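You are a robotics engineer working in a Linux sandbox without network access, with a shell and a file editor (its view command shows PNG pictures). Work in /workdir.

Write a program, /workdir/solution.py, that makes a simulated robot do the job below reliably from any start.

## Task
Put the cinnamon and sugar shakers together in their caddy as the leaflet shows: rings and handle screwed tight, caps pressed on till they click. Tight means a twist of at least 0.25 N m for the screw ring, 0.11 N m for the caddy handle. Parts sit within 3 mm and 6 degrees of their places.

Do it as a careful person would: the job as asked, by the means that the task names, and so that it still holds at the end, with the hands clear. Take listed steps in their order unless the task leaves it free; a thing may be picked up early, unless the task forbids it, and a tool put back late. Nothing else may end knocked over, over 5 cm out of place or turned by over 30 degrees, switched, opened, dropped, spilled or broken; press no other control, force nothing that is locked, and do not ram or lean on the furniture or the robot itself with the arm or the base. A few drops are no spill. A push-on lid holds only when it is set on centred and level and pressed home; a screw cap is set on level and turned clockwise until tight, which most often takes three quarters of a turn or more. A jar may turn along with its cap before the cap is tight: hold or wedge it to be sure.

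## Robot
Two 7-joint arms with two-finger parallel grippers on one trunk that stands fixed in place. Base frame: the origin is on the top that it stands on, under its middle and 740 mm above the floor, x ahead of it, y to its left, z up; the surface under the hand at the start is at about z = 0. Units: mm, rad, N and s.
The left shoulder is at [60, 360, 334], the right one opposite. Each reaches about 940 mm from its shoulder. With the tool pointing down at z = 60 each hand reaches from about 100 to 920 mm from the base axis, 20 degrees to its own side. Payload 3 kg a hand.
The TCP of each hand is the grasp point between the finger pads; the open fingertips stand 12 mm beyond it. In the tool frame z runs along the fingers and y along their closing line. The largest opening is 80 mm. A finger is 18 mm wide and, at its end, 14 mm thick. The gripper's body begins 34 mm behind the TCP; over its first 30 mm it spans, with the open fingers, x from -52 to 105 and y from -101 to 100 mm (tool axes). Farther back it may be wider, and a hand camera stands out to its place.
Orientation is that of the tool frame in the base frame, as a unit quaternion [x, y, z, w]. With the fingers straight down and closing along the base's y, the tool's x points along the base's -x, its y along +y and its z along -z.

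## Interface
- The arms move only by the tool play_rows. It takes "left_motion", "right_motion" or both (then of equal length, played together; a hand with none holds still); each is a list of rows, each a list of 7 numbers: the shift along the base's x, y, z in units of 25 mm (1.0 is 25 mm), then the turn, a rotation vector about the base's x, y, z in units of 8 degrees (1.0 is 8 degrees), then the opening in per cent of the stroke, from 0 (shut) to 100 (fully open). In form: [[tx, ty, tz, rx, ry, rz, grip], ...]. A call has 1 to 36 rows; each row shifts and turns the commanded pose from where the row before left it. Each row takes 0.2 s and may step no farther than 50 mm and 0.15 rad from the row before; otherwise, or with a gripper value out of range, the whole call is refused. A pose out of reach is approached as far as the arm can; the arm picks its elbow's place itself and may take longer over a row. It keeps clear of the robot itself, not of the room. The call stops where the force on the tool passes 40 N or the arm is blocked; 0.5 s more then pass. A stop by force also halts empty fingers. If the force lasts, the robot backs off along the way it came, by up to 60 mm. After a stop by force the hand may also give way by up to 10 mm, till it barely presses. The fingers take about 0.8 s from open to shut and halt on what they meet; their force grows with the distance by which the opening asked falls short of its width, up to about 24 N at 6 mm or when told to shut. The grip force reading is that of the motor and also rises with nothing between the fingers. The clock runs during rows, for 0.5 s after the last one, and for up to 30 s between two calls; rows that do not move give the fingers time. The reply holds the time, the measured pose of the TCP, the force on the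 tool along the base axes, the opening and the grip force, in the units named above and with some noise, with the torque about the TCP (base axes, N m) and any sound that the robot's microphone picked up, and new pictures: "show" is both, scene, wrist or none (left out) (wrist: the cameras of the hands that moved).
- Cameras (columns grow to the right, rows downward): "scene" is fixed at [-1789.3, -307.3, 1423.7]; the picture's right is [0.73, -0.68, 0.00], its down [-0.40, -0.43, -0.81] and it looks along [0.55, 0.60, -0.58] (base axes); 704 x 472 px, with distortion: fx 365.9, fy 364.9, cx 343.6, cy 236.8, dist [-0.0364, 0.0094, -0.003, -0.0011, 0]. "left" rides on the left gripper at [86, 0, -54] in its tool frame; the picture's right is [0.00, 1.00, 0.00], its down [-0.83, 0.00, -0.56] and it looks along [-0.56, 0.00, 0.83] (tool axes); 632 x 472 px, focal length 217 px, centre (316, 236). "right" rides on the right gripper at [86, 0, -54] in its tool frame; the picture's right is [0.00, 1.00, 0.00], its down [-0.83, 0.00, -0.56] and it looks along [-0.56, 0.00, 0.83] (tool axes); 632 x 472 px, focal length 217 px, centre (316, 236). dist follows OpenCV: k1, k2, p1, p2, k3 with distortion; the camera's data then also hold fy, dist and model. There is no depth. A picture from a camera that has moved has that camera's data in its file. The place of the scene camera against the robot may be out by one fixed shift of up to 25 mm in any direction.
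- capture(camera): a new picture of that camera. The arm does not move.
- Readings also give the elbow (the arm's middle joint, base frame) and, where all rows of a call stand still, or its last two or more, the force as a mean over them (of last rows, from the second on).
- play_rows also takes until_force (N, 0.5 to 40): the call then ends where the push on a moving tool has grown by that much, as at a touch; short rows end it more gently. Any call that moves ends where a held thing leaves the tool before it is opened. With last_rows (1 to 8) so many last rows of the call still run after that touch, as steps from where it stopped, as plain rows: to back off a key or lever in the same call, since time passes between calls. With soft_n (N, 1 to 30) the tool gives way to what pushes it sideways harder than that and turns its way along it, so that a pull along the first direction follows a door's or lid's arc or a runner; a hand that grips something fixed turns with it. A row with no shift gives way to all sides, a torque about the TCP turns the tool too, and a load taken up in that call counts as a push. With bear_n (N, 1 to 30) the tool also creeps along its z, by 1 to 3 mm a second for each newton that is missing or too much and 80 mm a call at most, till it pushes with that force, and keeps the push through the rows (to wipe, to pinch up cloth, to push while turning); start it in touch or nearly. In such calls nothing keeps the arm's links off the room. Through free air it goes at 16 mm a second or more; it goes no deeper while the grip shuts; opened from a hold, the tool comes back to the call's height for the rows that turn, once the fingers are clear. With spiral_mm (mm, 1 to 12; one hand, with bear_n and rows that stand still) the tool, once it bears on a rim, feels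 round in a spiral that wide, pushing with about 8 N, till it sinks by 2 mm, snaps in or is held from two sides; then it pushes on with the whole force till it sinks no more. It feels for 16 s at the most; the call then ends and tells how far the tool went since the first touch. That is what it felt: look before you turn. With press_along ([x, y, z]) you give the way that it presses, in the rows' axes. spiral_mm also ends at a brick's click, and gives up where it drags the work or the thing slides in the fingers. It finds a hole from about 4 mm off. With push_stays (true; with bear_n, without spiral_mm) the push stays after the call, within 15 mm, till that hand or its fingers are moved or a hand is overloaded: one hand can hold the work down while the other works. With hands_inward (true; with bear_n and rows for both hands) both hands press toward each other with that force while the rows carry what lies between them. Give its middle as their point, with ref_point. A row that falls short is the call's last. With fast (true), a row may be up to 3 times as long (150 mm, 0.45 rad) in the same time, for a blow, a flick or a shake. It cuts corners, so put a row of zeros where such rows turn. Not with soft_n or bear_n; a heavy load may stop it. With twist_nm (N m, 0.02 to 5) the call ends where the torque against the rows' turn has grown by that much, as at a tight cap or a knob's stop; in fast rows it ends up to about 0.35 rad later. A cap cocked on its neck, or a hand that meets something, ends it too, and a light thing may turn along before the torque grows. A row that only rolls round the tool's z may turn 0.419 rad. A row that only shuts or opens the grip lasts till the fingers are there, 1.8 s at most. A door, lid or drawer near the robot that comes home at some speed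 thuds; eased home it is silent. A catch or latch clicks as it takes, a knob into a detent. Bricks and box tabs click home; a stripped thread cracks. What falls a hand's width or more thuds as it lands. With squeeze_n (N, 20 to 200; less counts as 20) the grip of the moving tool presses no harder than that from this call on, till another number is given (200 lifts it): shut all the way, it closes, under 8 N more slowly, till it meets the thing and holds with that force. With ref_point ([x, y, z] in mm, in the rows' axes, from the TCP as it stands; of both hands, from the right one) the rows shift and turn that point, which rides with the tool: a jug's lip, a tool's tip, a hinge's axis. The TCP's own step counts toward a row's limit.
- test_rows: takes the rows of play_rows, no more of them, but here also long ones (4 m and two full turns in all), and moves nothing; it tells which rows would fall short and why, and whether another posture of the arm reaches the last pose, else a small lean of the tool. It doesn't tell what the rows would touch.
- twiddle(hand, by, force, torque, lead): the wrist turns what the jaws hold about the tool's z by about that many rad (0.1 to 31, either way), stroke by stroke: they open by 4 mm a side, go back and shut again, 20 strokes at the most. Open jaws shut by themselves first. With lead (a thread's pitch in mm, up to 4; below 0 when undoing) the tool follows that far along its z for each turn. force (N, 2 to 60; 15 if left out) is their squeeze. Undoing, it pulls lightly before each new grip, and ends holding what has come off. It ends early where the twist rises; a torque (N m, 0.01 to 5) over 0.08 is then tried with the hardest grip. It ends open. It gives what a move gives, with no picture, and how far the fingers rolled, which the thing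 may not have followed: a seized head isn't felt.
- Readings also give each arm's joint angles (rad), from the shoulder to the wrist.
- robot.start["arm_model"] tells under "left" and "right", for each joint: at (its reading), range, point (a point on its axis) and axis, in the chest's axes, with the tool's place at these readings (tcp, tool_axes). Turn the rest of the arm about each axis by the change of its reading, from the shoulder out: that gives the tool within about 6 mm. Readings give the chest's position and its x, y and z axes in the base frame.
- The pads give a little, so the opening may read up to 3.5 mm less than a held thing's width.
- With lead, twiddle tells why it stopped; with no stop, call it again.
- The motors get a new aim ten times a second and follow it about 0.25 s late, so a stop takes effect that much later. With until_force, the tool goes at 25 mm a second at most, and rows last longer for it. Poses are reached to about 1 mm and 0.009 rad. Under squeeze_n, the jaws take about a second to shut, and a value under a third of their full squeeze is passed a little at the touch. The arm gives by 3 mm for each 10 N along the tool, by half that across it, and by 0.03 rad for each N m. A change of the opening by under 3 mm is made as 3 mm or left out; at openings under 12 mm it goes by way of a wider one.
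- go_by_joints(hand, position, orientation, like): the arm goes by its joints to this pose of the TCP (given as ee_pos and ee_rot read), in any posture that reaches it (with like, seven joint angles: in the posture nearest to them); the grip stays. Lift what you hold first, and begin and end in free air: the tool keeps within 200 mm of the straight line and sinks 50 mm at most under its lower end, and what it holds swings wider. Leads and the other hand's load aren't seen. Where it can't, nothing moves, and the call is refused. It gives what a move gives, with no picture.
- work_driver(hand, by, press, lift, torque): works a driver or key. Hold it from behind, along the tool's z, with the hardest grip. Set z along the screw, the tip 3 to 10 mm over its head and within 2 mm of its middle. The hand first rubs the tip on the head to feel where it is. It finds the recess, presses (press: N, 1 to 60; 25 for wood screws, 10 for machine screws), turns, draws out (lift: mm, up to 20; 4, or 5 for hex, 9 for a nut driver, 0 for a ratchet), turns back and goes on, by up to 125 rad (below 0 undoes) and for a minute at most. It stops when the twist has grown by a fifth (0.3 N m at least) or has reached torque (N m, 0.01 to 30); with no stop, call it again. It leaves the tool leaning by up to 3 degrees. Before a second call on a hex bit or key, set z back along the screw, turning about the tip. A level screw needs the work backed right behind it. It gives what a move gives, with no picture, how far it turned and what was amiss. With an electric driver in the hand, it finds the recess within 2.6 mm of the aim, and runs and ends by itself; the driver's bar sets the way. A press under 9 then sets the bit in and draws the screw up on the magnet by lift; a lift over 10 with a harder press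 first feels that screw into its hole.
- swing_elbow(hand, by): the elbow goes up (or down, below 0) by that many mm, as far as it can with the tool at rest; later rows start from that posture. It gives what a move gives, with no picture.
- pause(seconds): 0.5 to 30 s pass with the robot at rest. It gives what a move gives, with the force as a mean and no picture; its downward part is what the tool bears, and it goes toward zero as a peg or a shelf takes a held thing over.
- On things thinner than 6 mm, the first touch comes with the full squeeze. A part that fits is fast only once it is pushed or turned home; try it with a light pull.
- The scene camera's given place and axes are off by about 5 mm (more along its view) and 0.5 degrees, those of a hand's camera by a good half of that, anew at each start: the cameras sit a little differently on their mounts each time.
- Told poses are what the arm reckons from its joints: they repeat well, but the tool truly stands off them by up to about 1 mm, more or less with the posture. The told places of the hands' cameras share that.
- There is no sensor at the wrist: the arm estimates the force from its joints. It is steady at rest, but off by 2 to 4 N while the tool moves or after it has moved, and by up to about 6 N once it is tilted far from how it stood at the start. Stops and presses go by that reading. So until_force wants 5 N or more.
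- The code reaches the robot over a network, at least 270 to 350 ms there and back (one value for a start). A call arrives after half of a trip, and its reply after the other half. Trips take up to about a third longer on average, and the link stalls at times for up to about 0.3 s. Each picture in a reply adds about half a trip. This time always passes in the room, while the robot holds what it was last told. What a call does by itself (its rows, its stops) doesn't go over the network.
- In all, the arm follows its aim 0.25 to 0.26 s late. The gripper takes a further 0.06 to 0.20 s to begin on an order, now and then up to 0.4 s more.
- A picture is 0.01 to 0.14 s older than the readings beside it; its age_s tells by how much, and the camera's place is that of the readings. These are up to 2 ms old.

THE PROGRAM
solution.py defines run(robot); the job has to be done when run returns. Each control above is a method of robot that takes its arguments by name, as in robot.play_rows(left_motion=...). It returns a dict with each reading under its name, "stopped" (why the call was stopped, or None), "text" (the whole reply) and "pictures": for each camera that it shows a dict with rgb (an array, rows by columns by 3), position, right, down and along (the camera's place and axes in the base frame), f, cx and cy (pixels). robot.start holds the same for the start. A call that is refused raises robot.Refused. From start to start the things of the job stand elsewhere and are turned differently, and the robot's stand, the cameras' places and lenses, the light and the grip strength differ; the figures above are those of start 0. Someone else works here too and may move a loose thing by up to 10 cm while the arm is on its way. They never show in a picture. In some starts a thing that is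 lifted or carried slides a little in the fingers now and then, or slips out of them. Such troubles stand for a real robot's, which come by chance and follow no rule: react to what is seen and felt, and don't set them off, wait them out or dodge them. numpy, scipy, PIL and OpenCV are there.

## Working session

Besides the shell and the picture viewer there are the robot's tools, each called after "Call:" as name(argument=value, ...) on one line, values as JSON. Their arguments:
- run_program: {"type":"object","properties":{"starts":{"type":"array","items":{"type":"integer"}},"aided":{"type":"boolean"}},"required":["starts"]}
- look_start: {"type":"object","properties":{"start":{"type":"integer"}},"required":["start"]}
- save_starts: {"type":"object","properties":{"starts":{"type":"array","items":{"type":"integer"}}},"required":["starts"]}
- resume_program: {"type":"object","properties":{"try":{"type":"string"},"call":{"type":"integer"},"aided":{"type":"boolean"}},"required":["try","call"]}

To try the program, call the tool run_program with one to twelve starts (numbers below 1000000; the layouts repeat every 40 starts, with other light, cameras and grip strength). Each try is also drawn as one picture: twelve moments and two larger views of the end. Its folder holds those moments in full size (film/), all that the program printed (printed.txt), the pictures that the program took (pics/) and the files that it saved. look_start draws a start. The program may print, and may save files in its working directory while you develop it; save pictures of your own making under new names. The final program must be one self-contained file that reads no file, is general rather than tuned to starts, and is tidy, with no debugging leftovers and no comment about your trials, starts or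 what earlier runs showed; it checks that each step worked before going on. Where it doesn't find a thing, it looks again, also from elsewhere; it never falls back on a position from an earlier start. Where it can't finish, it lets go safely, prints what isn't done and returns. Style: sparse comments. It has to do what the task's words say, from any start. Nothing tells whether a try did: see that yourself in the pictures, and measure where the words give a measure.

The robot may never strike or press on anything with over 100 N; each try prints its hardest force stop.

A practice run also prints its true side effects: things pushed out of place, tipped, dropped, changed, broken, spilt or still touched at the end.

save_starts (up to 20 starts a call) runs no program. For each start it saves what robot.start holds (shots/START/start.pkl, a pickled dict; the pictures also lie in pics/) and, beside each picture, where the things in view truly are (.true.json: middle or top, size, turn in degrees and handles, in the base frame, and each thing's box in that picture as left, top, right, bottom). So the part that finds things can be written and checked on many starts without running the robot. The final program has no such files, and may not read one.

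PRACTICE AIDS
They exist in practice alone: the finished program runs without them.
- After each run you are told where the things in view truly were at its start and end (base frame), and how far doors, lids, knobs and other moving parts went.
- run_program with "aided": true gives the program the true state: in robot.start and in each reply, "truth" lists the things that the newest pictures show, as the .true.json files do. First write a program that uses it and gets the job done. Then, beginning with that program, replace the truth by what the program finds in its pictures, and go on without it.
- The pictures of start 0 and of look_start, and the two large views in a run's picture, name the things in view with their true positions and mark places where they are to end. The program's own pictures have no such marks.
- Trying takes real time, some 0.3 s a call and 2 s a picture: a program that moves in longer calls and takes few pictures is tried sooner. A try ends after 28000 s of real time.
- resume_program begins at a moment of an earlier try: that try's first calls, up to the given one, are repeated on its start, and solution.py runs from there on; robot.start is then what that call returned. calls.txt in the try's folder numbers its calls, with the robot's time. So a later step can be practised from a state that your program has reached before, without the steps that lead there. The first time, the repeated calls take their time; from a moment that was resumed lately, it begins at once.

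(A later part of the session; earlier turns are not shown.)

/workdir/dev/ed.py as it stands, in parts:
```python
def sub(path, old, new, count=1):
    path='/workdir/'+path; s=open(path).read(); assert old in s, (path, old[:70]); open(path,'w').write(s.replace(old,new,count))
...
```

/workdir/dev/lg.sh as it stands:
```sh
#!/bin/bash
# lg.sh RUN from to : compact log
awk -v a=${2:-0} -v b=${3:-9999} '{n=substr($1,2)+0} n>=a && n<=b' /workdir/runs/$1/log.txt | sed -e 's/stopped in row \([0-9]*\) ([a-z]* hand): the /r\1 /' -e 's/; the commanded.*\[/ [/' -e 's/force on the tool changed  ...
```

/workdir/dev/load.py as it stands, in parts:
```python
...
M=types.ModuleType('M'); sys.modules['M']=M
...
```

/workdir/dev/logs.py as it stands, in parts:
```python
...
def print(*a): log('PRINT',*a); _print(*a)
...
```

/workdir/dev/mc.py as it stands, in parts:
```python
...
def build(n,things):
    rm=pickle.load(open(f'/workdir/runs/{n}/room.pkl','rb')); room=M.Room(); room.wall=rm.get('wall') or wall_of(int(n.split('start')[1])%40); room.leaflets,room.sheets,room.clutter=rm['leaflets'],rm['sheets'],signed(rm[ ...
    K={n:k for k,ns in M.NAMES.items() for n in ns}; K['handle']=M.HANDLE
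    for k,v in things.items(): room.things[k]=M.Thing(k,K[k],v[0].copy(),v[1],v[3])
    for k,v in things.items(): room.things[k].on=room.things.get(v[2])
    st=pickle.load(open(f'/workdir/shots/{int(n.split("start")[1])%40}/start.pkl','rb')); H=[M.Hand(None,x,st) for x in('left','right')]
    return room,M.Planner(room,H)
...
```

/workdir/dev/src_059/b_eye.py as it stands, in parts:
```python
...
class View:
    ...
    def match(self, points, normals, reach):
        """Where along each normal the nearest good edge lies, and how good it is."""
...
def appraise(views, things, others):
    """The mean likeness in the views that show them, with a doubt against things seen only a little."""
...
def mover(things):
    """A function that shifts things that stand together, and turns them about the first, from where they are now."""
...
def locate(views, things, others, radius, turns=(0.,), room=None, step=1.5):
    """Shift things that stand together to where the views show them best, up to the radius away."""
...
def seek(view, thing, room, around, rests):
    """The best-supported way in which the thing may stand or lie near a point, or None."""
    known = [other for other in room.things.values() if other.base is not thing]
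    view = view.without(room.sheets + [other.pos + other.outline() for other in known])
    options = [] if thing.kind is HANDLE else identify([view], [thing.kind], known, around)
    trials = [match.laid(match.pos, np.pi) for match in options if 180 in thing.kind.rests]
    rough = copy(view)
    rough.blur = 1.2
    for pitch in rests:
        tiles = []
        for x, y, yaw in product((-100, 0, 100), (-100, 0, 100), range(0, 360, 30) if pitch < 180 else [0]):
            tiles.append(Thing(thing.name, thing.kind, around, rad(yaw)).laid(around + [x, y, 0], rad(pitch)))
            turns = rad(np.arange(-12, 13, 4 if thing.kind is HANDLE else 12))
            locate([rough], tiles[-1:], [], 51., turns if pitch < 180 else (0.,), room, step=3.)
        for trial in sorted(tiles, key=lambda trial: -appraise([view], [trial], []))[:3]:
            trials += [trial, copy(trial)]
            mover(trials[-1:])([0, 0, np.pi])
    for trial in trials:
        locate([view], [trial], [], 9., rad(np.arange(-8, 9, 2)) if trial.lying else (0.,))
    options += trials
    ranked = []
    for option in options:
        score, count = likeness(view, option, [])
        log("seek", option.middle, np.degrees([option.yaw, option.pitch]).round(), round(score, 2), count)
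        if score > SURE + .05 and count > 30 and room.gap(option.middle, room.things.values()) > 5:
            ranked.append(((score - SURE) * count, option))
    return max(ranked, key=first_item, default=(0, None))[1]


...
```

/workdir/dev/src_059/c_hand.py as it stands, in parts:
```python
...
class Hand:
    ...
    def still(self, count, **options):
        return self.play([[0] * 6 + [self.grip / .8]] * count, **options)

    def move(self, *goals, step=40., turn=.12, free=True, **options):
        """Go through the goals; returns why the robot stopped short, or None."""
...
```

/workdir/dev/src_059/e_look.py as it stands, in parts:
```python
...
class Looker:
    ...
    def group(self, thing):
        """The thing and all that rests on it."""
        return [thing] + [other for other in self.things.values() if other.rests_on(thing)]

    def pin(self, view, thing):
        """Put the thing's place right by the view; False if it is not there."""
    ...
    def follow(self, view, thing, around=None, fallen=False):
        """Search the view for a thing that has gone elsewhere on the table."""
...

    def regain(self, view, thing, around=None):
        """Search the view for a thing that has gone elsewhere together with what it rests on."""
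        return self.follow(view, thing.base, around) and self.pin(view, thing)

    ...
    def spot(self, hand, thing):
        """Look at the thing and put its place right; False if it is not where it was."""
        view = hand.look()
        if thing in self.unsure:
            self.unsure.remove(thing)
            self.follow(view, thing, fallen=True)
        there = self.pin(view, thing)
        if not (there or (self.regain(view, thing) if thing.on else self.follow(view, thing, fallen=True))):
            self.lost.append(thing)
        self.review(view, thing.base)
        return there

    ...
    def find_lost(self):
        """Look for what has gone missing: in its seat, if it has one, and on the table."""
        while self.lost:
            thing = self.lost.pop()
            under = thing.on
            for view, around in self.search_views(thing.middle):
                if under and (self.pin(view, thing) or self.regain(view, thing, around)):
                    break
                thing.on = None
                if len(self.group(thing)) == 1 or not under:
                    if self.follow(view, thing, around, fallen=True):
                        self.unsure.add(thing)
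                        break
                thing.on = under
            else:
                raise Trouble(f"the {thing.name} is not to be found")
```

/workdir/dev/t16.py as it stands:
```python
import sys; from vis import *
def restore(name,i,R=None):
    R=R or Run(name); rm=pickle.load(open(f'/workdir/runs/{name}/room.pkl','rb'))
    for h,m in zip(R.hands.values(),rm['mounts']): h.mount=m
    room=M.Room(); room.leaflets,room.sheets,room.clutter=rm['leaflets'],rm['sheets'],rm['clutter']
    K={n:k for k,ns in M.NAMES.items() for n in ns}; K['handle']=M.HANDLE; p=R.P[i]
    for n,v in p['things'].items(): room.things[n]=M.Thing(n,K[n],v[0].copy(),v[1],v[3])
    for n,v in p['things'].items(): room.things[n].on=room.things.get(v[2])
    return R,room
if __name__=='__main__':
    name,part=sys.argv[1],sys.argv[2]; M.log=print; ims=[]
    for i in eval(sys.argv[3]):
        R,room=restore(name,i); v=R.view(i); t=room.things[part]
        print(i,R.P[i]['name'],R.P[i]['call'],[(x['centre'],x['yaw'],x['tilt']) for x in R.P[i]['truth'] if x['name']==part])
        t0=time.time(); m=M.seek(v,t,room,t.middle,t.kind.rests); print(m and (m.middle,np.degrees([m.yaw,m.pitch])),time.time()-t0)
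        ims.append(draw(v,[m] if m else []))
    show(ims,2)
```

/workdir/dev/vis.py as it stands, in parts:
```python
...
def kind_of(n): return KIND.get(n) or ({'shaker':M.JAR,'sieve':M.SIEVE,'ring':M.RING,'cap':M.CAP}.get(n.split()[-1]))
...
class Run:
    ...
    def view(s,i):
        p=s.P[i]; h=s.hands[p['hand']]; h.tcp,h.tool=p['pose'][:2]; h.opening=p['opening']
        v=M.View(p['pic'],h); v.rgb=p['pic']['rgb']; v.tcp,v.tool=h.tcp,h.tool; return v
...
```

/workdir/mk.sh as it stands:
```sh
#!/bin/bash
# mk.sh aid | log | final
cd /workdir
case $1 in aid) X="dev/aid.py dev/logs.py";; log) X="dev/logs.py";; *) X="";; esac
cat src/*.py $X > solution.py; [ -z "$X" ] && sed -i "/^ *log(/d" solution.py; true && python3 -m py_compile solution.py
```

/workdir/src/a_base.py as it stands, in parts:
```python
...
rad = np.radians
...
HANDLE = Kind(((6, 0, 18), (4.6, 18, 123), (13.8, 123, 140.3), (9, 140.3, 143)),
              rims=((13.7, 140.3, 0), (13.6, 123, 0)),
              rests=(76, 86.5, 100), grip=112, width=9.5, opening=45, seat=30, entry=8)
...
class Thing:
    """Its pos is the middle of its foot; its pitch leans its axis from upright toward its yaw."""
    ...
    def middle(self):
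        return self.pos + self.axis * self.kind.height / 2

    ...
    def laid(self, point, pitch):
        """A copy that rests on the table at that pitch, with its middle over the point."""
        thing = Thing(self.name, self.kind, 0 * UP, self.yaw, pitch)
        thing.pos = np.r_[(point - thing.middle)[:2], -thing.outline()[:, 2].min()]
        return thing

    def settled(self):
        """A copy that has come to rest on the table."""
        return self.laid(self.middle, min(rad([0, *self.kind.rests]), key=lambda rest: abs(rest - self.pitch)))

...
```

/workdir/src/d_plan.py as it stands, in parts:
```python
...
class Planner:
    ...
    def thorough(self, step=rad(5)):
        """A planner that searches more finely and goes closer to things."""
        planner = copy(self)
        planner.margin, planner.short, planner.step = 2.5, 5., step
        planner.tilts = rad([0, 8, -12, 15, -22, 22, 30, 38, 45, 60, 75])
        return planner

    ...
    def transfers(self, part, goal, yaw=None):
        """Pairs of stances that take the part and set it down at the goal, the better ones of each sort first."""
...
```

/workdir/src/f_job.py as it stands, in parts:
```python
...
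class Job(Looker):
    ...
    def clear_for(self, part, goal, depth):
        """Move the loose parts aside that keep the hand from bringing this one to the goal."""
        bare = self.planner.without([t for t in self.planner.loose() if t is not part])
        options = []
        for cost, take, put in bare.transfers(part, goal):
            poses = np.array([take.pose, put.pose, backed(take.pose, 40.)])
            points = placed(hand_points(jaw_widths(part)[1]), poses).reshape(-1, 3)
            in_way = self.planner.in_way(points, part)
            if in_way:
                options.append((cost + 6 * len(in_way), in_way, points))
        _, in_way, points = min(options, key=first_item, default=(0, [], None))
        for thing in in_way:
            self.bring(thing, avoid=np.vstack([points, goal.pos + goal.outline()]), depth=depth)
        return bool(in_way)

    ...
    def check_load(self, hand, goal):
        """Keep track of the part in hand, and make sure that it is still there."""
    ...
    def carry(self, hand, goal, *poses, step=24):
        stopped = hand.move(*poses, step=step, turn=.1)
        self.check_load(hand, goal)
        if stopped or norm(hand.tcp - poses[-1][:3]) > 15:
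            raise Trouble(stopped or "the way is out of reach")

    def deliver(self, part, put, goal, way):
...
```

View /workdir/pics/b.png

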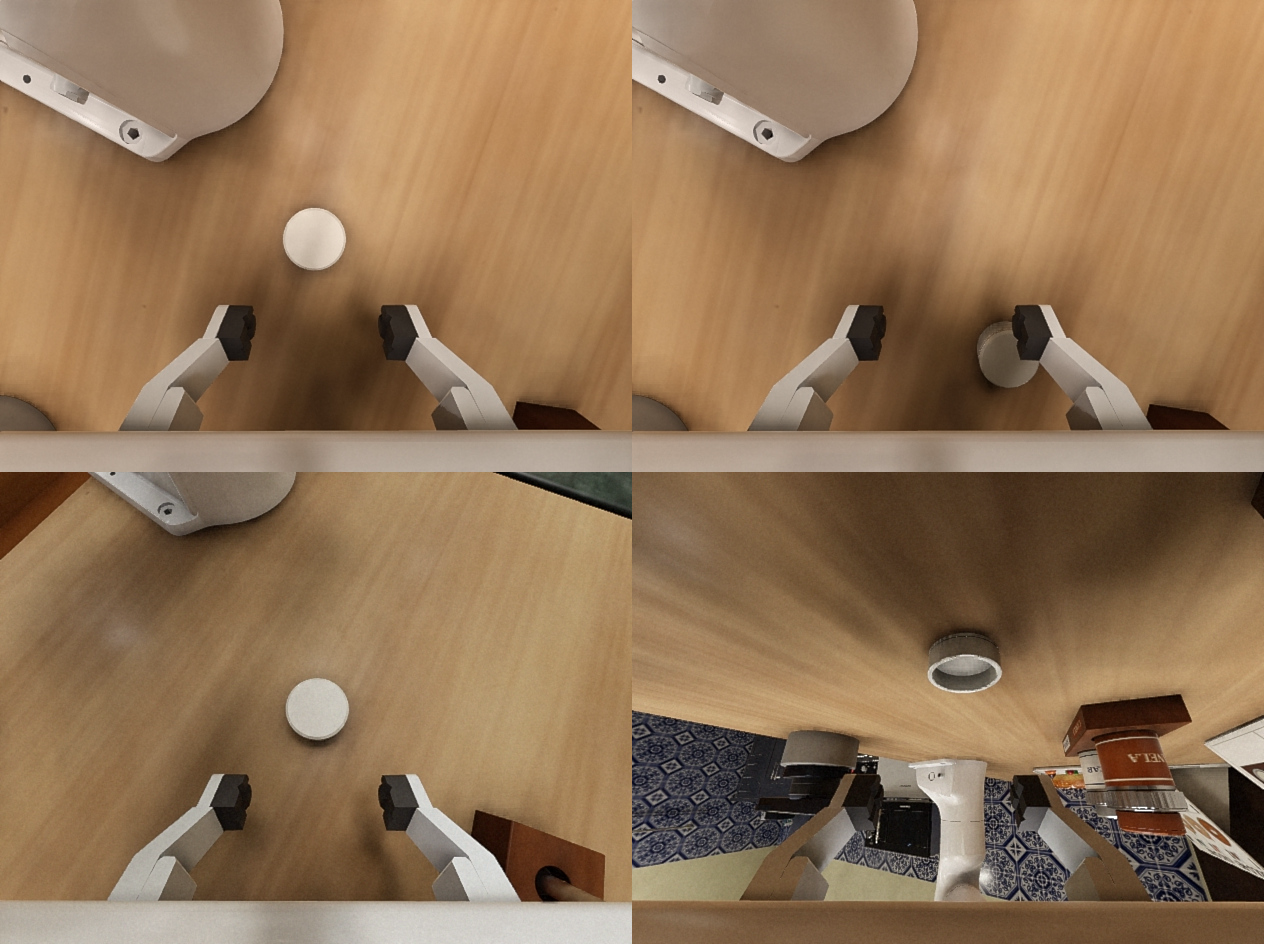

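```bash
cd /workdir && cp -r src dev/src_065 && cd dev && cat ed.py && cat vis.py | head -40 && python3 - <<'E'
from ed import *
sub(L,'''        there = self.pin(view, thing)
        if not (there or (self.regain(view, thing) if thing.on else self.follow(view, thing, fallen=True))):
            self.lost.append(thing)
''','''        there = self.pin(view, thing)
        if not (there or (self.regain(view, thing) if thing.on else self.glimpse(view, thing))):
            self.lost.append(thing)
''')
sub(L,'''    def regain(self, view, thing, around=None):''','''    def glimpse(self, view, thing, around=None):
        """Search the view for a thing that may have fallen; the next look at it has to settle how it lies."""
        found = self.follow(view, thing, around, fallen=True)
        if found:
            self.unsure.add(thing)
        return found

    def regain(self, view, thing, around=None):''')
sub(L,'''                if len(self.group(thing)) == 1 or not under:
                    if self.follow(view, thing, around, fallen=True):
                        self.unsure.add(thing)
                        break
''','''                if (len(self.group(thing)) == 1 or not under) and self.glimpse(view, thing, around):
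                    break
''')
sub(B,'''    for pitch in rests:
        tiles = []
        for x, y, yaw in product((-100, 0, 100), (-100, 0, 100), range(0, 360, 30) if pitch < 180 else [0]):
            tiles.append(Thing(thing.name, thing.kind, around, rad(yaw)).laid(around + [x, y, 0], rad(pitch)))
            turns = rad(np.arange(-12, 13, 4 if thing.kind is HANDLE else 12))
            locate([rough], tiles[-1:], [], 51., turns if pitch < 180 else (0.,), room, step=3.)
        for trial in sorted(tiles, key=lambda trial: -appraise([view], [trial], []))[:3]:
            trials += [trial, copy(trial)]
            mover(trials[-1:])([0, 0, np.pi])
''','''    for pitch in rests:
        tiles = []
        for x, y, yaw in product((-100, 0, 100), (-100, 0, 100), range(0, 360, 30) if pitch < 180 else [0]):
            tiles.append(Thing(thing.name, thing.kind, around, rad(yaw)).laid(around + [x, y, 0], rad(pitch)))
            turns = rad(np.arange(-12, 13, 4 if thing.kind is HANDLE else 12))
            locate([rough], tiles[-1:], [], 51., turns if pitch < 180 else (0.,), room, step=3.)
        for trial in sorted(tiles, key=lambda trial: -appraise([view], [trial], []))[:3]:
            trials += [trial, trial.reversed()]
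''')
sub(B,'''[match.laid(match.pos, np.pi) for match in options if 180 in thing.kind.rests]''','''[match.reversed() for match in options if 180 in thing.kind.rests]''')
sub(A,'''    def settled(self):''','''    def reversed(self):
        """A copy on the table with its ends swapped."""
        if self.lying:
            return replace(self, yaw=self.yaw + np.pi).laid(self.middle, self.pitch)
        return self.laid(self.middle, np.pi - self.pitch)

    def settled(self):''')
sub(J,'''        stopped = hand.move(*poses, step=step, turn=.1)
        self.check_load(hand, goal)
''','''        stopped = hand.move(*poses, step=step, turn=.1)
        if stopped:
            hand.still(3)
        self.check_load(hand, goal)
''')
sub(J,'''        for cost, take, put in bare.transfers(part, goal):
''','''        for cost, take, put in list(bare.transfers(part, goal)) or bare.thorough().transfers(part, goal):
''')
E
cd .. && ./mk.sh log; ls dev/*.py | tr '\n' ' '
```

```text
def sub(path, old, new, count=1):
    path='/workdir/'+path; s=open(path).read(); assert old in s, (path, old[:70]); open(path,'w').write(s.replace(old,new,count))
def between(path, start, end, new):
    path='/workdir/'+path; s=open(path).read(); i=s.index(start); j=s.index(end,i) if end else len(s); open(path,'w').write(s[:i]+new+s[j:])
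A,B,C,P,L,J='src/a_base.py','src/b_eye.py','src/c_hand.py','src/d_plan.py','src/e_look.py','src/f_job.py'
from load import *
import cv2,glob
from types import SimpleNamespace as NS
KIND={'shaker caddy':M.CADDY,'handle holder':M.HOLDER,'caddy handle':M.HANDLE}
def kind_of(n): return KIND.get(n) or ({'shaker':M.JAR,'sieve':M.SIEVE,'ring':M.RING,'cap':M.CAP}.get(n.split()[-1]))
def true_things(truth):
    out=[]
    for t in truth:
        k=kind_of(t['name'])
        if k: out.append(M.Thing(t['name'],k,np.array([*t['centre'][:2],t['foot_top_z'][0]],float),np.radians(t['yaw']))); out[-1].tilt=t['tilt']
    return out
class Run:
    def __init__(s,name):
        s.name=name; s.P=pickle.load(open(f'/workdir/runs/{name}/log.pkl','rb')); s.hands={h:NS(side=h,mount=np.zeros(6)) for h in('left','right')}
        for p in s.P:
            if p['pic'].get('jpg') is not None: p['pic']['rgb']=cv2.imdecode(p['pic']['jpg'],1)
        s.ns=next((i for i,p in enumerate(s.P) if not(p['name'][:1].isdigit() or p['name'][:3] in('cal','sur'))),len(s.P))
        T={}
        for p in s.P[:s.ns]:
            for t in p['truth'] or []: T.setdefault((t['name'],tuple(t['centre'])),t)
        s.truth=list(T.values())
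    def view(s,i):
        p=s.P[i]; h=s.hands[p['hand']]; h.tcp,h.tool=p['pose'][:2]; h.opening=p['opening']
        v=M.View(p['pic'],h); v.rgb=p['pic']['rgb']; v.tcp,v.tool=h.tcp,h.tool; return v
    def survey(s): return [s.view(i) for i in range(s.ns)]
def draw(v,things,others=None,crop=(0,632,0,472),sc=1):
    x0,x1,y0,y1=crop
    im=np.ascontiguousarray(v.rgb[:,:,::-1]).copy(); im[v.clear==0,0]=200
    im=cv2.resize(im[y0:y1,x0:x1],None,fx=sc,fy=sc,interpolation=cv2.INTER_CUBIC)
    for t in things:
        p,n=v.trace(t,things if others is None else others)
        if len(p):
          for u in v.project(t.pos+p@t.frame.T): cv2.circle(im,tuple(np.int32((u-[x0,y0]+.5)*sc)),0 if sc<2 else 1,(0,255,0),-1)
    return im
def show(ims,cols):
    ims=list(ims)
    while len(ims)%cols: ims.append(ims[0]*0)
    cv2.imwrite('/workdir/pics/b.png',np.vstack([np.hstack(ims[i:i+cols]) for i in range(0,len(ims),cols)]))
def true_cal(R,views=None):
    V=views or R.survey(); T=true_things(R.truth); H=list(R.hands.values())
dev/aid.py dev/b1.py dev/b10.py dev/b11.py dev/b12.py dev/b13.py dev/b14.py dev/b15.py dev/b2.py dev/b3.py dev/b4.py dev/b5.py dev/b6.py dev/b7.py dev/b8.py dev/b9.py dev/bp.py dev/chart.py dev/e1.py dev/e2.py dev/e27.py dev/e28.py dev/e29.py dev/e3.py dev/e30.py dev/e31.py dev/e32.py dev/e33.py dev/e4.py dev/e5.py dev/e50.py dev/e51.py dev/e52.py dev/e53.py dev/ed.py dev/kin0.py dev/layouts.py dev/leaf.py dev/lib0.py dev/load.py dev/logs.py dev/map.py dev/mc.py dev/mc2.py dev/mc3.py dev/mklay.py dev/mont.py dev/pics.py dev/resume.py dev/t1.py dev/t10.py dev/t11.py dev/t12.py dev/t13.py dev/t14.py dev/t15.py dev/t16.py dev/t17.py dev/t18.py dev/t19.py dev/t2.py dev/t20.py dev/t21.py dev/t22.py dev/t23.py dev/t24.py dev/t25.py dev/t26.py dev/t27.py dev/t28.py dev/t29.py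 dev/t3.py dev/t30.py dev/t31.py dev/t32.py dev/t33.py dev/t34.py dev/t35.py dev/t36.py dev/t37.py dev/t38.py dev/t39.py dev/t4.py dev/t40.py dev/t41.py dev/t42.py dev/t43.py dev/t44.py dev/t45.py dev/t46.py dev/t5.py dev/t50.py dev/t51.py dev/t52.py dev/t53.py dev/t54.py dev/t55.py dev/t56.py dev/t57.py dev/t58.py dev/t59.py dev/t6.py dev/t60.py dev/t61.py dev/t62.py dev/t63.py dev/t7.py dev/t8.py dev/t9.py dev/t_duet.py dev/t_duet2.py dev/t_duet3.py dev/t_map.py dev/t_plan.py dev/t_station.py dev/vis.py dev/x1.py dev/x7.py 
```

```bash
cd /workdir/dev && cat load.py && cat > t70.py <<'E'
from vis import *
from mc import build
import sys,time
def test(n,calls=None,only=None):
    R=Run(n); rm=pickle.load(open(f'/workdir/runs/{n}/room.pkl','rb'))
    R.hands['left'].mount,R.hands['right'].mount=rm['mounts']
    for i,p in enumerate(R.P):
        if not p['name'].startswith('spot ') or (calls and p['call'] not in calls): continue
        name=p['name'][5:]
        if name in('caddy','handle') or p['things'][name][2]: continue
        room,_=build(n,p['things']); t=room.things[name]; v=R.view(i); t0=time.time()
        m=M.seek(v,t,room,t.middle,t.kind.rests)
        tr=[x for x in p['truth'] or [] if kind_of(x['name']) is t.kind and m and np.hypot(*(np.array(x['centre'])-m.middle)[:2])<20]
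        tilt=tr[0]['tilt'] if tr else None
        ok=m is not None and abs(np.degrees(m.pitch)-(tilt or 0))<20
        if calls or not ok: print(n,p['call'],name,m and (m.middle.round(),round(np.degrees(m.pitch))),'true',tilt,round(time.time()-t0,1),flush=True)
        yield ok
if __name__=='__main__':
    if sys.argv[1]=='all':
        r=[ok for d in sorted(glob.glob('/workdir/runs/'+sys.argv[2])) for ok in test(os.path.basename(d))]; print(sum(r),len(r))
    else: list(test(sys.argv[1],list(map(int,sys.argv[2:]))))
E
python3 t70.py 065_start309 364 374 385 393; python3 t70.py 065_start349 149 157; (timeout 550 python3 t70.py all '064_start26[0-5]' > /tmp/a.txt 2>&1 &) ; timeout 540 python3 t70.py all '064_start26[6-9]'; cat /tmp/a.txt
```

```text
import sys,types,pickle,time,numpy as np,os
sys.path.insert(0,'/workdir/dev'); from layouts import *
M=types.ModuleType('M'); sys.modules['M']=M
for f in sorted(os.listdir('/workdir/src')):
    if f.endswith('.py'): exec(compile(open(f'/workdir/src/{f}').read(),f'/workdir/src/{f}','exec'),M.__dict__)
def wall_of(s): return 615. if s==10 else 665. if s in(12,17,21,22,27,33) else 715.
def world(s):
    st=pickle.load(open(f'/workdir/shots/{s}/start.pkl','rb')); H=[M.Hand(None,x,st) for x in('left','right')]
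    room=M.Room(); room.wall=wall_of(s); fill(M,room,layout(s)); return H,room,M.Planner(room,H)
np.set_printoptions(precision=2,suppress=True,linewidth=160)
M.log=lambda *a: None
065_start309 364 white cap (array([262., 177.,   8.]), 0) true None 2.4
065_start309 374 white cap (array([264., 176.,   8.]), 0) true None 2.7
065_start309 385 white cap (array([292.,  93.,   8.]), 180) true None 2.5
065_start309 393 white cap (array([291.,  92.,   8.]), 180) true None 2.5
065_start349 149 silver sieve (array([ 345., -243.,   12.]), 0) true None 3.5
065_start349 157 silver sieve (array([ 344., -244.,   12.]), 0) true None 3.1
35 35
064_start261 347 brown cap (array([ 334., -160.,    8.]), 180) true None 2.8
064_start261 356 brown cap (array([ 335., -159.,    8.]), 180) true None 2.4
064_start261 384 brown cap None true None 0.2
```

```bash
cd /workdir && sleep 45; cat /tmp/a.txt; dev/lg.sh 064_start261 338 400 150 | grep -v "seek\|pinpoint?"
```

```text
064_start261 347 brown cap (array([ 334., -160.,    8.]), 180) true None 2.8
064_start261 356 brown cap (array([ 335., -159.,    8.]), 180) true None 2.4
064_start261 384 brown cap None true None 0.2
[338] DELIVER brown cap left:[ 315. -135. 29.] y-210 t-34 brown cap 
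[344] play_rows left [315.6, -135.8, 31.7] [0.6, 2.0, 0.7] r9 touch []
[344] touch [ 0.53 -0.76 7.71]
[347] pinpoint brown cap 0.08 [ 306.39 -129.97 22. ]
[347] FOLLOW brown cap 
[347] found [ 333.66 -159.23 0. ] 0.61
[347] TAKE_STANCE left:[ 329. -161. 17.] y-167 t48 
[347] TAKE_STANCE right:[ 337. -155. 17.] y56 t48 
[355] GRASP brown cap right:[ 337. -155. 17.] y56 t48
[356] pinpoint brown cap 0.69 [ 334.6 -159.34 16. ]
[359] DELIVER brown cap right:[ 315. -135. 29.] y150 t-34 brown cap 
[364] play_rows right [314.3, -135.4, 28.1] [0.3, -2.6, -0.5] r10 touch []
[364] touch [-0.55 -0.49 5.96]
[367] pinpoint brown cap 0.8 [ 314.88 -139.31 22. ]
[367] OFF brown cap [ 309. -136. -6.] err [ 5.9 -3.3 28. ] tilt 90 dyaw 0
[367] TAKE_STANCE right:[ 301. -131. 27.] y150 t55 
[372] GRASP brown cap right:[ 301. -131. 27.] y150 t55
[373] pinpoint brown cap 0.63 [ 316.53 -140.12 22. ]
[373] OFF brown cap [ 309. -136. -6.] err [ 7.5 -4.1 28. ] tilt 90 dyaw 0
[376] DELIVER brown cap right:[ 362. -163. 20.] y228 t-27 brown cap 
[381] play_rows right [362.8, -161.9, 17.9] [-1.6, -1.6, 0.0] r12 touch []
[381] touch [0.77 0.84 4.22]
[384] FOLLOW brown cap 
[384] pinpoint brown cap 0.68 [ 358.58 -165.37 0. ]
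[384] true brown cap [ 358. -165. 0.] err [ 0.6 -0.4 0. ] tilt 0 dyaw 0
[384] TAKE_STANCE left:[ 359. -165. 14.] y-45 t0 
[392] GRASP brown cap left:[ 359. -165. 14.] y-45 t0
[393] pinpoint brown cap 0.76 [ 358.36 -165.62 0. ]
[393] true brown cap [ 358. -165. 0.] err [ 0.4 -0.6 0. ] tilt 0 dyaw 0
[396] DELIVER brown cap left:[354. 103. 110.] y-26 t0 brown cap 
[399] load brown cap 0.58 [ 0.02 -0.4 ]
[399] pinpoint first ring 0.74 [353.55 102.73 78.5 ]
[399] true brown cap [391. 84. 137.] err [ 0.2 0.1 -0.3] tilt 0 dyaw 0
```

```bash
cd /workdir && sleep 60; cat /tmp/a.txt; pgrep -f t70.py; ./mk.sh log; python3 - <<'E'
used=[*range(181,206),207,208,209,211,213,218,219,220,234,238,246,247,249,250,252,*range(254,259),*range(261,274),275,309,349]
from collections import Counter
late=[u for u in used if u>=207]
print(sorted(set(range(40))-{u%40 for u in late}))
E
```

```text
064_start261 347 brown cap (array([ 334., -160.,    8.]), 180) true None 2.8
064_start261 356 brown cap (array([ 335., -159.,    8.]), 180) true None 2.4
064_start261 384 brown cap None true None 0.2
59 62
[0, 1, 2, 3, 4, 5, 36, 37, 39]
```

Call:
run_program(starts=[280,281,282,283,284,285,276,277,279,274,278,286])

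```text
start 280: the program ran to its end; ended at 1007 s after 453 calls; force stops 0; side effects: none; picture: runs/066_start280/film.png
truly, at the start (base frame, mm): shaker caddy middle [160.0, -85.0, 19.0], turned 173.0 degrees; cinnamon shaker middle [208.0, 18.0, 41.0], turned 31.0 degrees; gold sieve middle [390.0, 230.0, 12.0], turned -134.0 degrees; sugar shaker middle [239.0, 212.0, 41.0], turned 22.0 degrees; silver sieve middle [239.0, -251.0, 12.0], turned 9.0 degrees; screw ring middle [385.0, -143.0, 7.0], turned 73.0 degrees; brown cap middle [303.0, -9.0, 8.0], turned -49.0 degrees; screw ring middle [304.0, 104.0, 7.0], turned 163.0 degrees; white cap middle [297.0, -95.0, 8.0], turned 135.0 degrees; caddy handle middle [269.0, 357.0, 77.0], turned 76.0 degrees; leaflet middle [574.0, -21.0, 133.0], turned -95.0 degrees; candied cherry middle [373.0, -495.0, 14.0], turned 20.0 degrees; candied cherry middle [317.0, -498.0, 14.0], turned -1.0 degrees; candied orange middle [374.0, -563.0, 12.0], turned -15.0 degrees; fruit dish middle [317.0, -530.0, 6.0], turned -90.0 degrees; candied pumpkin strip middle [319.0, -562.0, 11.0], turned 9.0 degrees
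truly, at the end (base frame, mm): shaker caddy middle [400.0, 78.0, 19.0], turned 78.0 degrees; cinnamon shaker middle [391.0, 35.0, 49.0], turned -173.0 degrees; sugar shaker middle [409.0, 122.0, 49.0], turned 168.0 degrees; screw ring middle [409.0, 122.0, 86.0], turned 92.0 degrees; brown cap middle [392.0, 35.0, 103.0], turned -39.0 degrees; screw ring middle [391.0, 35.0, 86.0], turned 156.0 degrees; white cap middle [409.0, 121.0, 103.0], turned 161.0 degrees; caddy handle middle [400.0, 78.0, 98.0], turned 11.0 degrees; leaflet middle [623.0, -780.0, 133.0], turned -90.0 degrees
Trying again with the caddy: the fingers met something on their way
The shakers stand assembled in their caddy.

start 281: the program ran to its end; ended at 1041 s after 462 calls; force stops 0; side effects: none; picture: runs/066_start281/film.png
truly, at the start (base frame, mm): shaker caddy middle [301.0, 145.0, 19.0], turned 58.0 degrees; cinnamon shaker middle [209.0, -211.0, 41.0], turned -100.0 degrees; gold sieve middle [388.0, 297.0, 12.0], turned 92.0 degrees; sugar shaker middle [468.0, 292.0, 41.0], turned 44.0 degrees; silver sieve middle [138.0, -108.0, 12.0], turned 134.0 degrees; screw ring middle [269.0, -19.0, 7.0], turned -41.0 degrees; screw ring middle [168.0, 195.0, 7.0], turned -46.0 degrees; white cap middle [377.0, 374.0, 8.0], turned -12.0 degrees; caddy handle middle [246.0, 306.0, 77.0], turned 59.0 degrees; leaflet middle [510.0, 24.0, 133.0], turned -85.0 degrees; handle holder middle [246.0, 306.0, 15.0], turned -121.0 degrees
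truly, at the end (base frame, mm): shaker caddy middle [301.0, -100.0, 19.0], turned 42.0 degrees; cinnamon shaker middle [269.0, -131.0, 49.0], turned 106.0 degrees; sugar shaker middle [334.0, -72.0, 49.0], turned 179.0 degrees; screw ring middle [334.0, -72.0, 86.0], turned -54.0 degrees; brown cap middle [268.0, -130.0, 103.0], turned 161.0 degrees; screw ring middle [269.0, -131.0, 86.0], turned 66.0 degrees; white cap middle [334.0, -72.0, 103.0], turned -79.0 degrees; caddy handle middle [301.0, -100.0, 98.0], turned 107.0 degrees; leaflet middle [623.0, -680.0, 133.0], turned -90.0 degrees
The shakers stand assembled in their caddy.

start 282: the program ran to its end; ended at 983 s after 438 calls; force stops 0; side effects: none; picture: runs/066_start282/film.png
truly, at the start (base frame, mm): shaker caddy middle [316.0, -65.0, 19.0], turned 6.0 degrees; gold sieve middle [297.0, 221.0, 12.0], turned -50.0 degrees; sugar shaker middle [170.0, 58.0, 41.0], turned 172.0 degrees; silver sieve middle [389.0, -192.0, 12.0], turned -12.0 degrees; screw ring middle [124.0, -131.0, 7.0], turned 85.0 degrees; brown cap middle [265.0, -196.0, 8.0], turned -63.0 degrees; white cap middle [354.0, 88.0, 8.0], turned 18.0 degrees; caddy handle middle [429.0, 230.0, 77.0], turned 87.0 degrees; handle holder middle [429.0, 230.0, 15.0], turned -93.0 degrees; leaflet middle [576.0, -55.0, 133.0], turned -97.0 degrees; candied cherry middle [373.0, -596.0, 14.0], turned 20.0 degrees; candied cherry middle [317.0, -599.0, 14.0], turned -1.0 degrees
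truly, at the end (base frame, mm): shaker caddy middle [359.0, -63.0, 19.0], turned 65.0 degrees; cinnamon shaker middle [341.0, -103.0, 49.0], turned -121.0 degrees; sugar shaker middle [379.0, -23.0, 49.0], turned -47.0 degrees; silver sieve middle [379.0, -23.0, 95.0], turned 163.0 degrees; screw ring middle [341.0, -103.0, 86.0], turned 46.0 degrees; brown cap middle [341.0, -103.0, 103.0], turned -65.0 degrees; screw ring middle [379.0, -23.0, 86.0], turned 25.0 degrees; white cap middle [379.0, -23.0, 103.0], turned -5.0 degrees; caddy handle middle [359.0, -63.0, 98.0], turned 60.0 degrees; leaflet middle [623.0, -880.0, 133.0], turned -90.0 degrees; candied orange middle [374.0, -663.0, 12.0], turned -15.0 degrees; candied pumpkin strip middle [319.0, -662.0, 11.0], turned 9.0 degrees; candied cherry middle [373.0, -596.0, 14.0], turned 20.0 degrees
The shakers stand assembled in their caddy.

start 283: the program ran to its end; ended at 1033 s after 450 calls; force stops 0; side effects: none; picture: runs/066_start283/film.png
truly, at the start (base frame, mm): shaker caddy middle [323.0, -133.0, 19.0], turned -96.0 degrees; cinnamon shaker middle [241.0, -382.0, 41.0], turned 21.0 degrees; gold sieve middle [314.0, 44.0, 12.0], turned -63.0 degrees; sugar shaker middle [506.0, 127.0, 41.0], turned -11.0 degrees; silver sieve middle [334.0, -378.0, 12.0], turned -164.0 degrees; screw ring middle [216.0, -227.0, 7.0], turned -114.0 degrees; brown cap middle [230.0, -112.0, 8.0], turned 114.0 degrees; screw ring middle [141.0, 18.0, 7.0], turned -88.0 degrees; white cap middle [131.0, 237.0, 8.0], turned -106.0 degrees; caddy handle middle [323.0, 127.0, 77.0], turned 96.0 degrees; leaflet middle [592.0, -202.0, 133.0], turned -83.0 degrees; candied cherry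 middle [373.0, -596.0, 14.0], turned 20.0 degrees; candied cherry middle [317.0, -599.0, 14.0], turned -1.0 degrees; candied orange middle [261.0, -597.0, 12.0], turned 18.0 degrees; fruit dish middle [317.0, -630.0, 6.0], turned -90.0 degrees; candied orange middle [374.0, -663.0, 12.0], turned -15.0 degrees
truly, at the end (base frame, mm): shaker caddy middle [398.0, -120.0, 19.0], turned -83.0 degrees; cinnamon shaker middle [393.0, -77.0, 49.0], turned 118.0 degrees; sugar shaker middle [403.0, -164.0, 49.0], turned 135.0 degrees; screw ring middle [403.0, -164.0, 86.0], turned -77.0 degrees; brown cap middle [393.0, -78.0, 103.0], turned 129.0 degrees; screw ring middle [393.0, -77.0, 86.0], turned -69.0 degrees; white cap middle [404.0, -165.0, 103.0], turned 15.0 degrees; caddy handle middle [398.0, -120.0, 98.0], turned 70.0 degrees; leaflet middle [623.0, -880.0, 133.0], turned -90.0 degrees; candied orange middle [374.0, -663.0, 12.0], turned -15.0 degrees; candied pumpkin strip middle [319.0, -662.0, 11.0], turned 9.0 degrees; candied cherry middle [373.0, -596.0, 14.0], turned 20.0 degrees
The shakers stand assembled in their caddy.

start 284: the program ran to its end; ended at 1013 s after 445 calls; force stops 0; side effects: none; picture: runs/066_start284/film.png
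truly, at the start (base frame, mm): shaker caddy middle [340.0, 49.0, 19.0], turned -6.0 degrees; cinnamon shaker middle [188.0, -172.0, 41.0], turned -20.0 degrees; gold sieve middle [370.0, -118.0, 12.0], turned -164.0 degrees; sugar shaker middle [104.0, 165.0, 41.0], turned 67.0 degrees; silver sieve middle [204.0, 96.0, 12.0], turned -48.0 degrees; screw ring middle [400.0, -224.0, 7.0], turned -164.0 degrees; brown cap middle [272.0, -207.0, 8.0], turned 159.0 degrees; screw ring middle [368.0, 389.0, 7.0], turned 180.0 degrees; white cap middle [148.0, 6.0, 8.0], turned -113.0 degrees; caddy handle middle [272.0, 174.0, 77.0], turned 90.0 degrees; leaflet middle [608.0, -87.0, 133.0], turned -88.0 degrees; handle holder middle [272.0, 174.0, 15.0], turned -90.0 degrees; candied cherry middle [373.0, -495.0, 14.0], turned 20.0 degrees; candied cherry middle [317.0, -498.0, 14.0], turned -1.0 degrees
truly, at the end (base frame, mm): shaker caddy middle [360.0, 1.0, 19.0], turned -39.0 degrees; cinnamon shaker middle [325.0, 28.0, 49.0], turned 155.0 degrees; sugar shaker middle [396.0, -27.0, 49.0], turned -76.0 degrees; screw ring middle [325.0, 28.0, 86.0], turned -160.0 degrees; brown cap middle [325.0, 28.0, 103.0], turned 178.0 degrees; screw ring middle [396.0, -27.0, 86.0], turned 119.0 degrees; white cap middle [395.0, -27.0, 103.0], turned -84.0 degrees; caddy handle middle [360.0, 1.0, 98.0], turned 78.0 degrees; leaflet middle [623.0, -780.0, 133.0], turned -90.0 degrees
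The shakers stand assembled in their caddy.

start 285: the program ran to its end; ended at 1312 s after 572 calls; force stops 0; side effects: none; picture: runs/066_start285/film.png
truly, at the start (base frame, mm): shaker caddy middle [290.0, 52.0, 19.0], turned -83.0 degrees; cinnamon shaker middle [300.0, -209.0, 41.0], turned 123.0 degrees; gold sieve middle [229.0, 274.0, 12.0], turned -83.0 degrees; sugar shaker middle [427.0, 210.0, 41.0], turned 152.0 degrees; screw ring middle [407.0, -267.0, 7.0], turned -76.0 degrees; brown cap middle [388.0, 78.0, 8.0], turned 27.0 degrees; screw ring middle [208.0, -119.0, 7.0], turned 62.0 degrees; white cap middle [200.0, 1.0, 8.0], turned -170.0 degrees; caddy handle middle [321.0, 200.0, 77.0], turned 87.0 degrees; leaflet middle [581.0, 30.0, 133.0], turned -92.0 degrees
truly, at the end (base frame, mm): shaker caddy middle [361.0, -61.0, 19.0], turned -104.0 degrees; cinnamon shaker middle [371.0, -18.0, 49.0], turned -45.0 degrees; sugar shaker middle [351.0, -104.0, 49.0], turned -63.0 degrees; screw ring middle [371.0, -18.0, 86.0], turned -75.0 degrees; brown cap middle [371.0, -18.0, 103.0], turned -67.0 degrees; screw ring middle [351.0, -104.0, 86.0], turned 69.0 degrees; white cap middle [351.0, -105.0, 103.0], turned -165.0 degrees; caddy handle middle [361.0, -61.0, 98.0], turned 67.0 degrees; leaflet middle [623.0, -780.0, 133.0], turned -90.0 degrees
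Trying again with the first ring: it slipped out of the fingers
Trying again with the second ring: it slipped out of the fingers
Trying again with the brown cap: it slipped out of the fingers
The shakers stand assembled in their caddy.

start 276: the program ran to its end; ended at 1025 s after 461 calls; force stops 0; side effects: none; picture: runs/066_start276/film.png
truly, at the start (base frame, mm): shaker caddy middle [359.0, -17.0, 19.0], turned 12.0 degrees; cinnamon shaker middle [373.0, -231.0, 41.0], turned -7.0 degrees; gold sieve middle [381.0, -116.0, 12.0], turned 97.0 degrees; silver sieve middle [208.0, -30.0, 12.0], turned -102.0 degrees; screw ring middle [165.0, 62.0, 7.0], turned -172.0 degrees; brown cap middle [194.0, -153.0, 8.0], turned 26.0 degrees; screw ring middle [289.0, 185.0, 7.0], turned -172.0 degrees; white cap middle [264.0, 102.0, 8.0], turned -23.0 degrees; caddy handle middle [218.0, 284.0, 77.0], turned 86.0 degrees; leaflet middle [597.0, -104.0, 133.0], turned -85.0 degrees
truly, at the end (base frame, mm): shaker caddy middle [318.0, -37.0, 19.0], turned 51.0 degrees; cinnamon shaker middle [292.0, -73.0, 49.0], turned 155.0 degrees; sugar shaker middle [347.0, -4.0, 49.0], turned 80.0 degrees; screw ring middle [292.0, -73.0, 86.0], turned 175.0 degrees; brown cap middle [292.0, -72.0, 103.0], turned 29.0 degrees; screw ring middle [347.0, -4.0, 86.0], turned 163.0 degrees; white cap middle [347.0, -4.0, 103.0], turned -46.0 degrees; caddy handle middle [318.0, -37.0, 98.0], turned 138.0 degrees; leaflet middle [623.0, -780.0, 133.0], turned -90.0 degrees
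The shakers stand assembled in their caddy.

start 277: the program ran to its end; ended at 1028 s after 464 calls; force stops 0; side effects: none; picture: runs/066_start277/film.png
truly, at the start (base frame, mm): shaker caddy middle [292.0, -10.0, 19.0], turned -90.0 degrees; cinnamon shaker middle [448.0, -56.0, 41.0], turned 1.0 degrees; gold sieve middle [184.0, -13.0, 12.0], turned -1.0 degrees; sugar shaker middle [376.0, 159.0, 41.0], turned 3.0 degrees; silver sieve middle [324.0, -175.0, 12.0], turned 177.0 degrees; screw ring middle [220.0, -242.0, 7.0], turned 59.0 degrees; brown cap middle [134.0, -127.0, 8.0], turned 81.0 degrees; screw ring middle [437.0, 24.0, 7.0], turned 180.0 degrees; white cap middle [274.0, 163.0, 8.0], turned 76.0 degrees; caddy handle middle [388.0, 293.0, 77.0], turned 65.0 degrees; leaflet middle [617.0, 37.0, 133.0], turned -90.0 degrees; handle holder middle [388.0, 293.0, 15.0], turned -115.0 degrees; candied cherry middle [373.0, -496.0, 14.0], turned 20.0 degrees; candied cherry middle [317.0, -499.0, 14.0], turned -1.0 degrees; candied orange middle [261.0, -497.0, 12.0], turned 18.0 degrees
truly, at the end (base frame, mm): shaker caddy middle [291.0, -12.0, 19.0], turned -92.0 degrees; cinnamon shaker middle [293.0, 32.0, 49.0], turned -156.0 degrees; sugar shaker middle [288.0, -56.0, 49.0], turned -179.0 degrees; silver sieve middle [288.0, -57.0, 95.0], turned -1.0 degrees; screw ring middle [293.0, 32.0, 86.0], turned -111.0 degrees; brown cap middle [293.0, 31.0, 103.0], turned 49.0 degrees; screw ring middle [288.0, -56.0, 86.0], turned 157.0 degrees; white cap middle [288.0, -57.0, 103.0], turned 62.0 degrees; caddy handle middle [291.0, -12.0, 98.0], turned 53.0 degrees; leaflet middle [623.0, -780.0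, 133.0], turned -90.0 degrees
Trying again with the first ring: the jaws missed the first ring and stand 0 mm apart
The shakers stand assembled in their caddy.

start 279: the program ran to its end; ended at 1068 s after 477 calls; force stops 0; side effects: none; picture: runs/066_start279/film.png
truly, at the start (base frame, mm): shaker caddy middle [143.0, 75.0, 19.0], turned 168.0 degrees; cinnamon shaker middle [449.0, -237.0, 41.0], turned -64.0 degrees; gold sieve middle [374.0, 107.0, 12.0], turned -29.0 degrees; sugar shaker middle [287.0, 83.0, 41.0], turned -107.0 degrees; silver sieve middle [231.0, -188.0, 12.0], turned 128.0 degrees; screw ring middle [286.0, -59.0, 7.0], turned 18.0 degrees; brown cap middle [430.0, -60.0, 8.0], turned 110.0 degrees; screw ring middle [334.0, -143.0, 7.0], turned 175.0 degrees; white cap middle [335.0, 246.0, 8.0], turned 37.0 degrees; caddy handle middle [229.0, 283.0, 77.0], turned 69.0 degrees; leaflet middle [582.0, 57.0, 133.0], turned -87.0 degrees; handle holder middle [229.0, 283.0, 15.0], turned -111.0 degrees; candied cherry middle [373.0, -446.0, 14.0], turned 20.0 degrees; candied cherry middle [317.0, -449.0, 14.0], turned -1.0 degrees
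truly, at the end (base frame, mm): shaker caddy middle [319.0, 42.0, 19.0], turned 139.0 degrees; cinnamon shaker middle [352.0, 14.0, 49.0], turned 123.0 degrees; gold sieve middle [352.0, 14.0, 95.0], turned 131.0 degrees; silver sieve middle [286.0, 71.0, 95.0], turned -33.0 degrees; screw ring middle [286.0, 71.0, 86.0], turned 22.0 degrees; brown cap middle [352.0, 14.0, 103.0], turned 122.0 degrees; screw ring middle [352.0, 14.0, 86.0], turned -178.0 degrees; white cap middle [286.0, 71.0, 103.0], turned 18.0 degrees; caddy handle middle [319.0, 42.0, 98.0], turned 49.0 degrees; leaflet middle [623.0, -730.0, 133.0], turned -90.0 degrees
The shakers stand assembled in their caddy.

start 274: the program ran to its end; ended at 1016 s after 444 calls; force stops 0; side effects: none; picture: runs/066_start274/film.png
truly, at the start (base frame, mm): shaker caddy middle [274.0, -100.0, 19.0], turned -78.0 degrees; gold sieve middle [378.0, 294.0, 12.0], turned -86.0 degrees; sugar shaker middle [393.0, 83.0, 41.0], turned 180.0 degrees; silver sieve middle [394.0, -78.0, 12.0], turned 127.0 degrees; brown cap middle [402.0, -154.0, 8.0], turned -13.0 degrees; screw ring middle [316.0, 167.0, 7.0], turned -151.0 degrees; white cap middle [183.0, 260.0, 8.0], turned -144.0 degrees; caddy handle middle [221.0, 353.0, 77.0], turned 86.0 degrees; leaflet middle [582.0, 42.0, 133.0], turned -87.0 degrees; handle holder middle [221.0, 353.0, 15.0], turned -94.0 degrees
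truly, at the end (base frame, mm): shaker caddy middle [301.0, 20.0, 19.0], turned -38.0 degrees; cinnamon shaker middle [267.0, 47.0, 49.0], turned 103.0 degrees; sugar shaker middle [336.0, -6.0, 49.0], turned 1.0 degrees; screw ring middle [267.0, 47.0, 86.0], turned 11.0 degrees; brown cap middle [267.0, 47.0, 103.0], turned 19.0 degrees; screw ring middle [336.0, -6.0, 86.0], turned -166.0 degrees; white cap middle [335.0, -6.0, 103.0], turned -79.0 degrees; caddy handle middle [301.0, 20.0, 98.0], turned 35.0 degrees; leaflet middle [623.0, -780.0, 133.0], turned -90.0 degrees
The shakers stand assembled in their caddy.

start 278: the program ran to its end; ended at 1213 s after 538 calls; force stops 0; side effects: none; picture: runs/066_start278/film.png
truly, at the start (base frame, mm): shaker caddy middle [304.0, 68.0, 19.0], turned 70.0 degrees; cinnamon shaker middle [403.0, -217.0, 41.0], turned -54.0 degrees; gold sieve middle [184.0, -243.0, 12.0], turned -21.0 degrees; sugar shaker middle [132.0, -18.0, 41.0], turned -125.0 degrees; silver sieve middle [397.0, -92.0, 12.0], turned 59.0 degrees; screw ring middle [275.0, -126.0, 7.0], turned -175.0 degrees; brown cap middle [439.0, -392.0, 8.0], turned -93.0 degrees; screw ring middle [435.0, 154.0, 7.0], turned 119.0 degrees; white cap middle [418.0, 54.0, 8.0], turned 13.0 degrees; caddy handle middle [170.0, 221.0, 77.0], turned 65.0 degrees; leaflet middle [597.0, -170.0, 133.0], turned -85.0 degrees; candied cherry middle [373.0, -595.0, 14.0], turned 20.0 degrees; candied cherry middle [317.0, -598.0, 14.0], turned -1.0 degrees
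truly, at the end (base frame, mm): shaker caddy middle [323.0, 20.0, 19.0], turned 117.0 degrees; cinnamon shaker middle [342.0, -19.0, 49.0], turned 5.0 degrees; sugar shaker middle [302.0, 59.0, 49.0], turned 52.0 degrees; screw ring middle [302.0, 59.0, 86.0], turned -161.0 degrees; brown cap middle [342.0, -19.0, 103.0], turned -40.0 degrees; screw ring middle [342.0, -19.0, 86.0], turned 90.0 degrees; white cap middle [302.0, 60.0, 103.0], turned -8.0 degrees; caddy handle middle [323.0, 20.0, 98.0], turned 66.0 degrees; leaflet middle [623.0, -880.0, 133.0], turned -90.0 degrees; candied orange middle [374.0, -663.0, 12.0], turned -15.0 degrees; candied pumpkin strip middle [319.0, -662.0, 11.0], turned 9.0 degrees; candied cherry middle [373.0, -595.0, 14.0], turned 20.0 degrees
Trying again with the cinnamon shaker: it slipped out of the fingers
Trying again with the sugar shaker: it slipped out of the fingers
Trying again with the second ring: it slipped out of the fingers
Trying again with the second ring: it slipped out of the fingers
The shakers stand assembled in their caddy.

start 286: the program ran to its end; ended at 987 s after 436 calls; force stops 0; side effects: none; picture: runs/066_start286/film.png
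truly, at the start (base frame, mm): shaker caddy middle [180.0, -34.0, 19.0], turned 33.0 degrees; cinnamon shaker middle [427.0, -235.0, 41.0], turned 163.0 degrees; gold sieve middle [294.0, -154.0, 12.0], turned 87.0 degrees; sugar shaker middle [325.0, 108.0, 41.0], turned 72.0 degrees; silver sieve middle [211.0, -171.0, 12.0], turned 48.0 degrees; screw ring middle [140.0, -252.0, 7.0], turned 0.0 degrees; brown cap middle [232.0, -246.0, 8.0], turned -7.0 degrees; screw ring middle [432.0, 141.0, 7.0], turned -17.0 degrees; white cap middle [423.0, 241.0, 8.0], turned -157.0 degrees; caddy handle middle [373.0, 334.0, 77.0], turned 113.0 degrees; leaflet middle [598.0, -55.0, 133.0], turned -92.0 degrees; candied cherry middle [373.0, -495.0, 14.0], turned 20.0 degrees; candied orange middle [374.0, -563.0, 12.0], turned -15.0 degrees; candied cherry middle [317.0, -498.0, 14.0], turned -1.0 degrees; fruit dish middle [317.0, -530.0, 6.0], turned -90.0 degrees; candied pumpkin strip middle [319.0, -562.0, 11.0], turned 9.0 degrees
truly, at the end (base frame, mm): shaker caddy middle [400.0, -20.0, 19.0], turned 78.0 degrees; cinnamon shaker middle [390.0, -64.0, 49.0], turned -9.0 degrees; sugar shaker middle [408.0, 22.0, 49.0], turned -124.0 degrees; silver sieve middle [409.0, 22.0, 95.0], turned -106.0 degrees; screw ring middle [390.0, -64.0, 86.0], turned -3.0 degrees; brown cap middle [390.0, -65.0, 103.0], turned -16.0 degrees; screw ring middle [408.0, 22.0, 86.0], turned -32.0 degrees; white cap middle [409.0, 22.0, 103.0], turned -169.0 degrees; caddy handle middle [400.0, -20.0, 98.0], turned 33.0 degrees; leaflet middle [623.0, -780.0, 133.0], turned -90.0 degrees
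The shakers stand assembled in their caddy.
```

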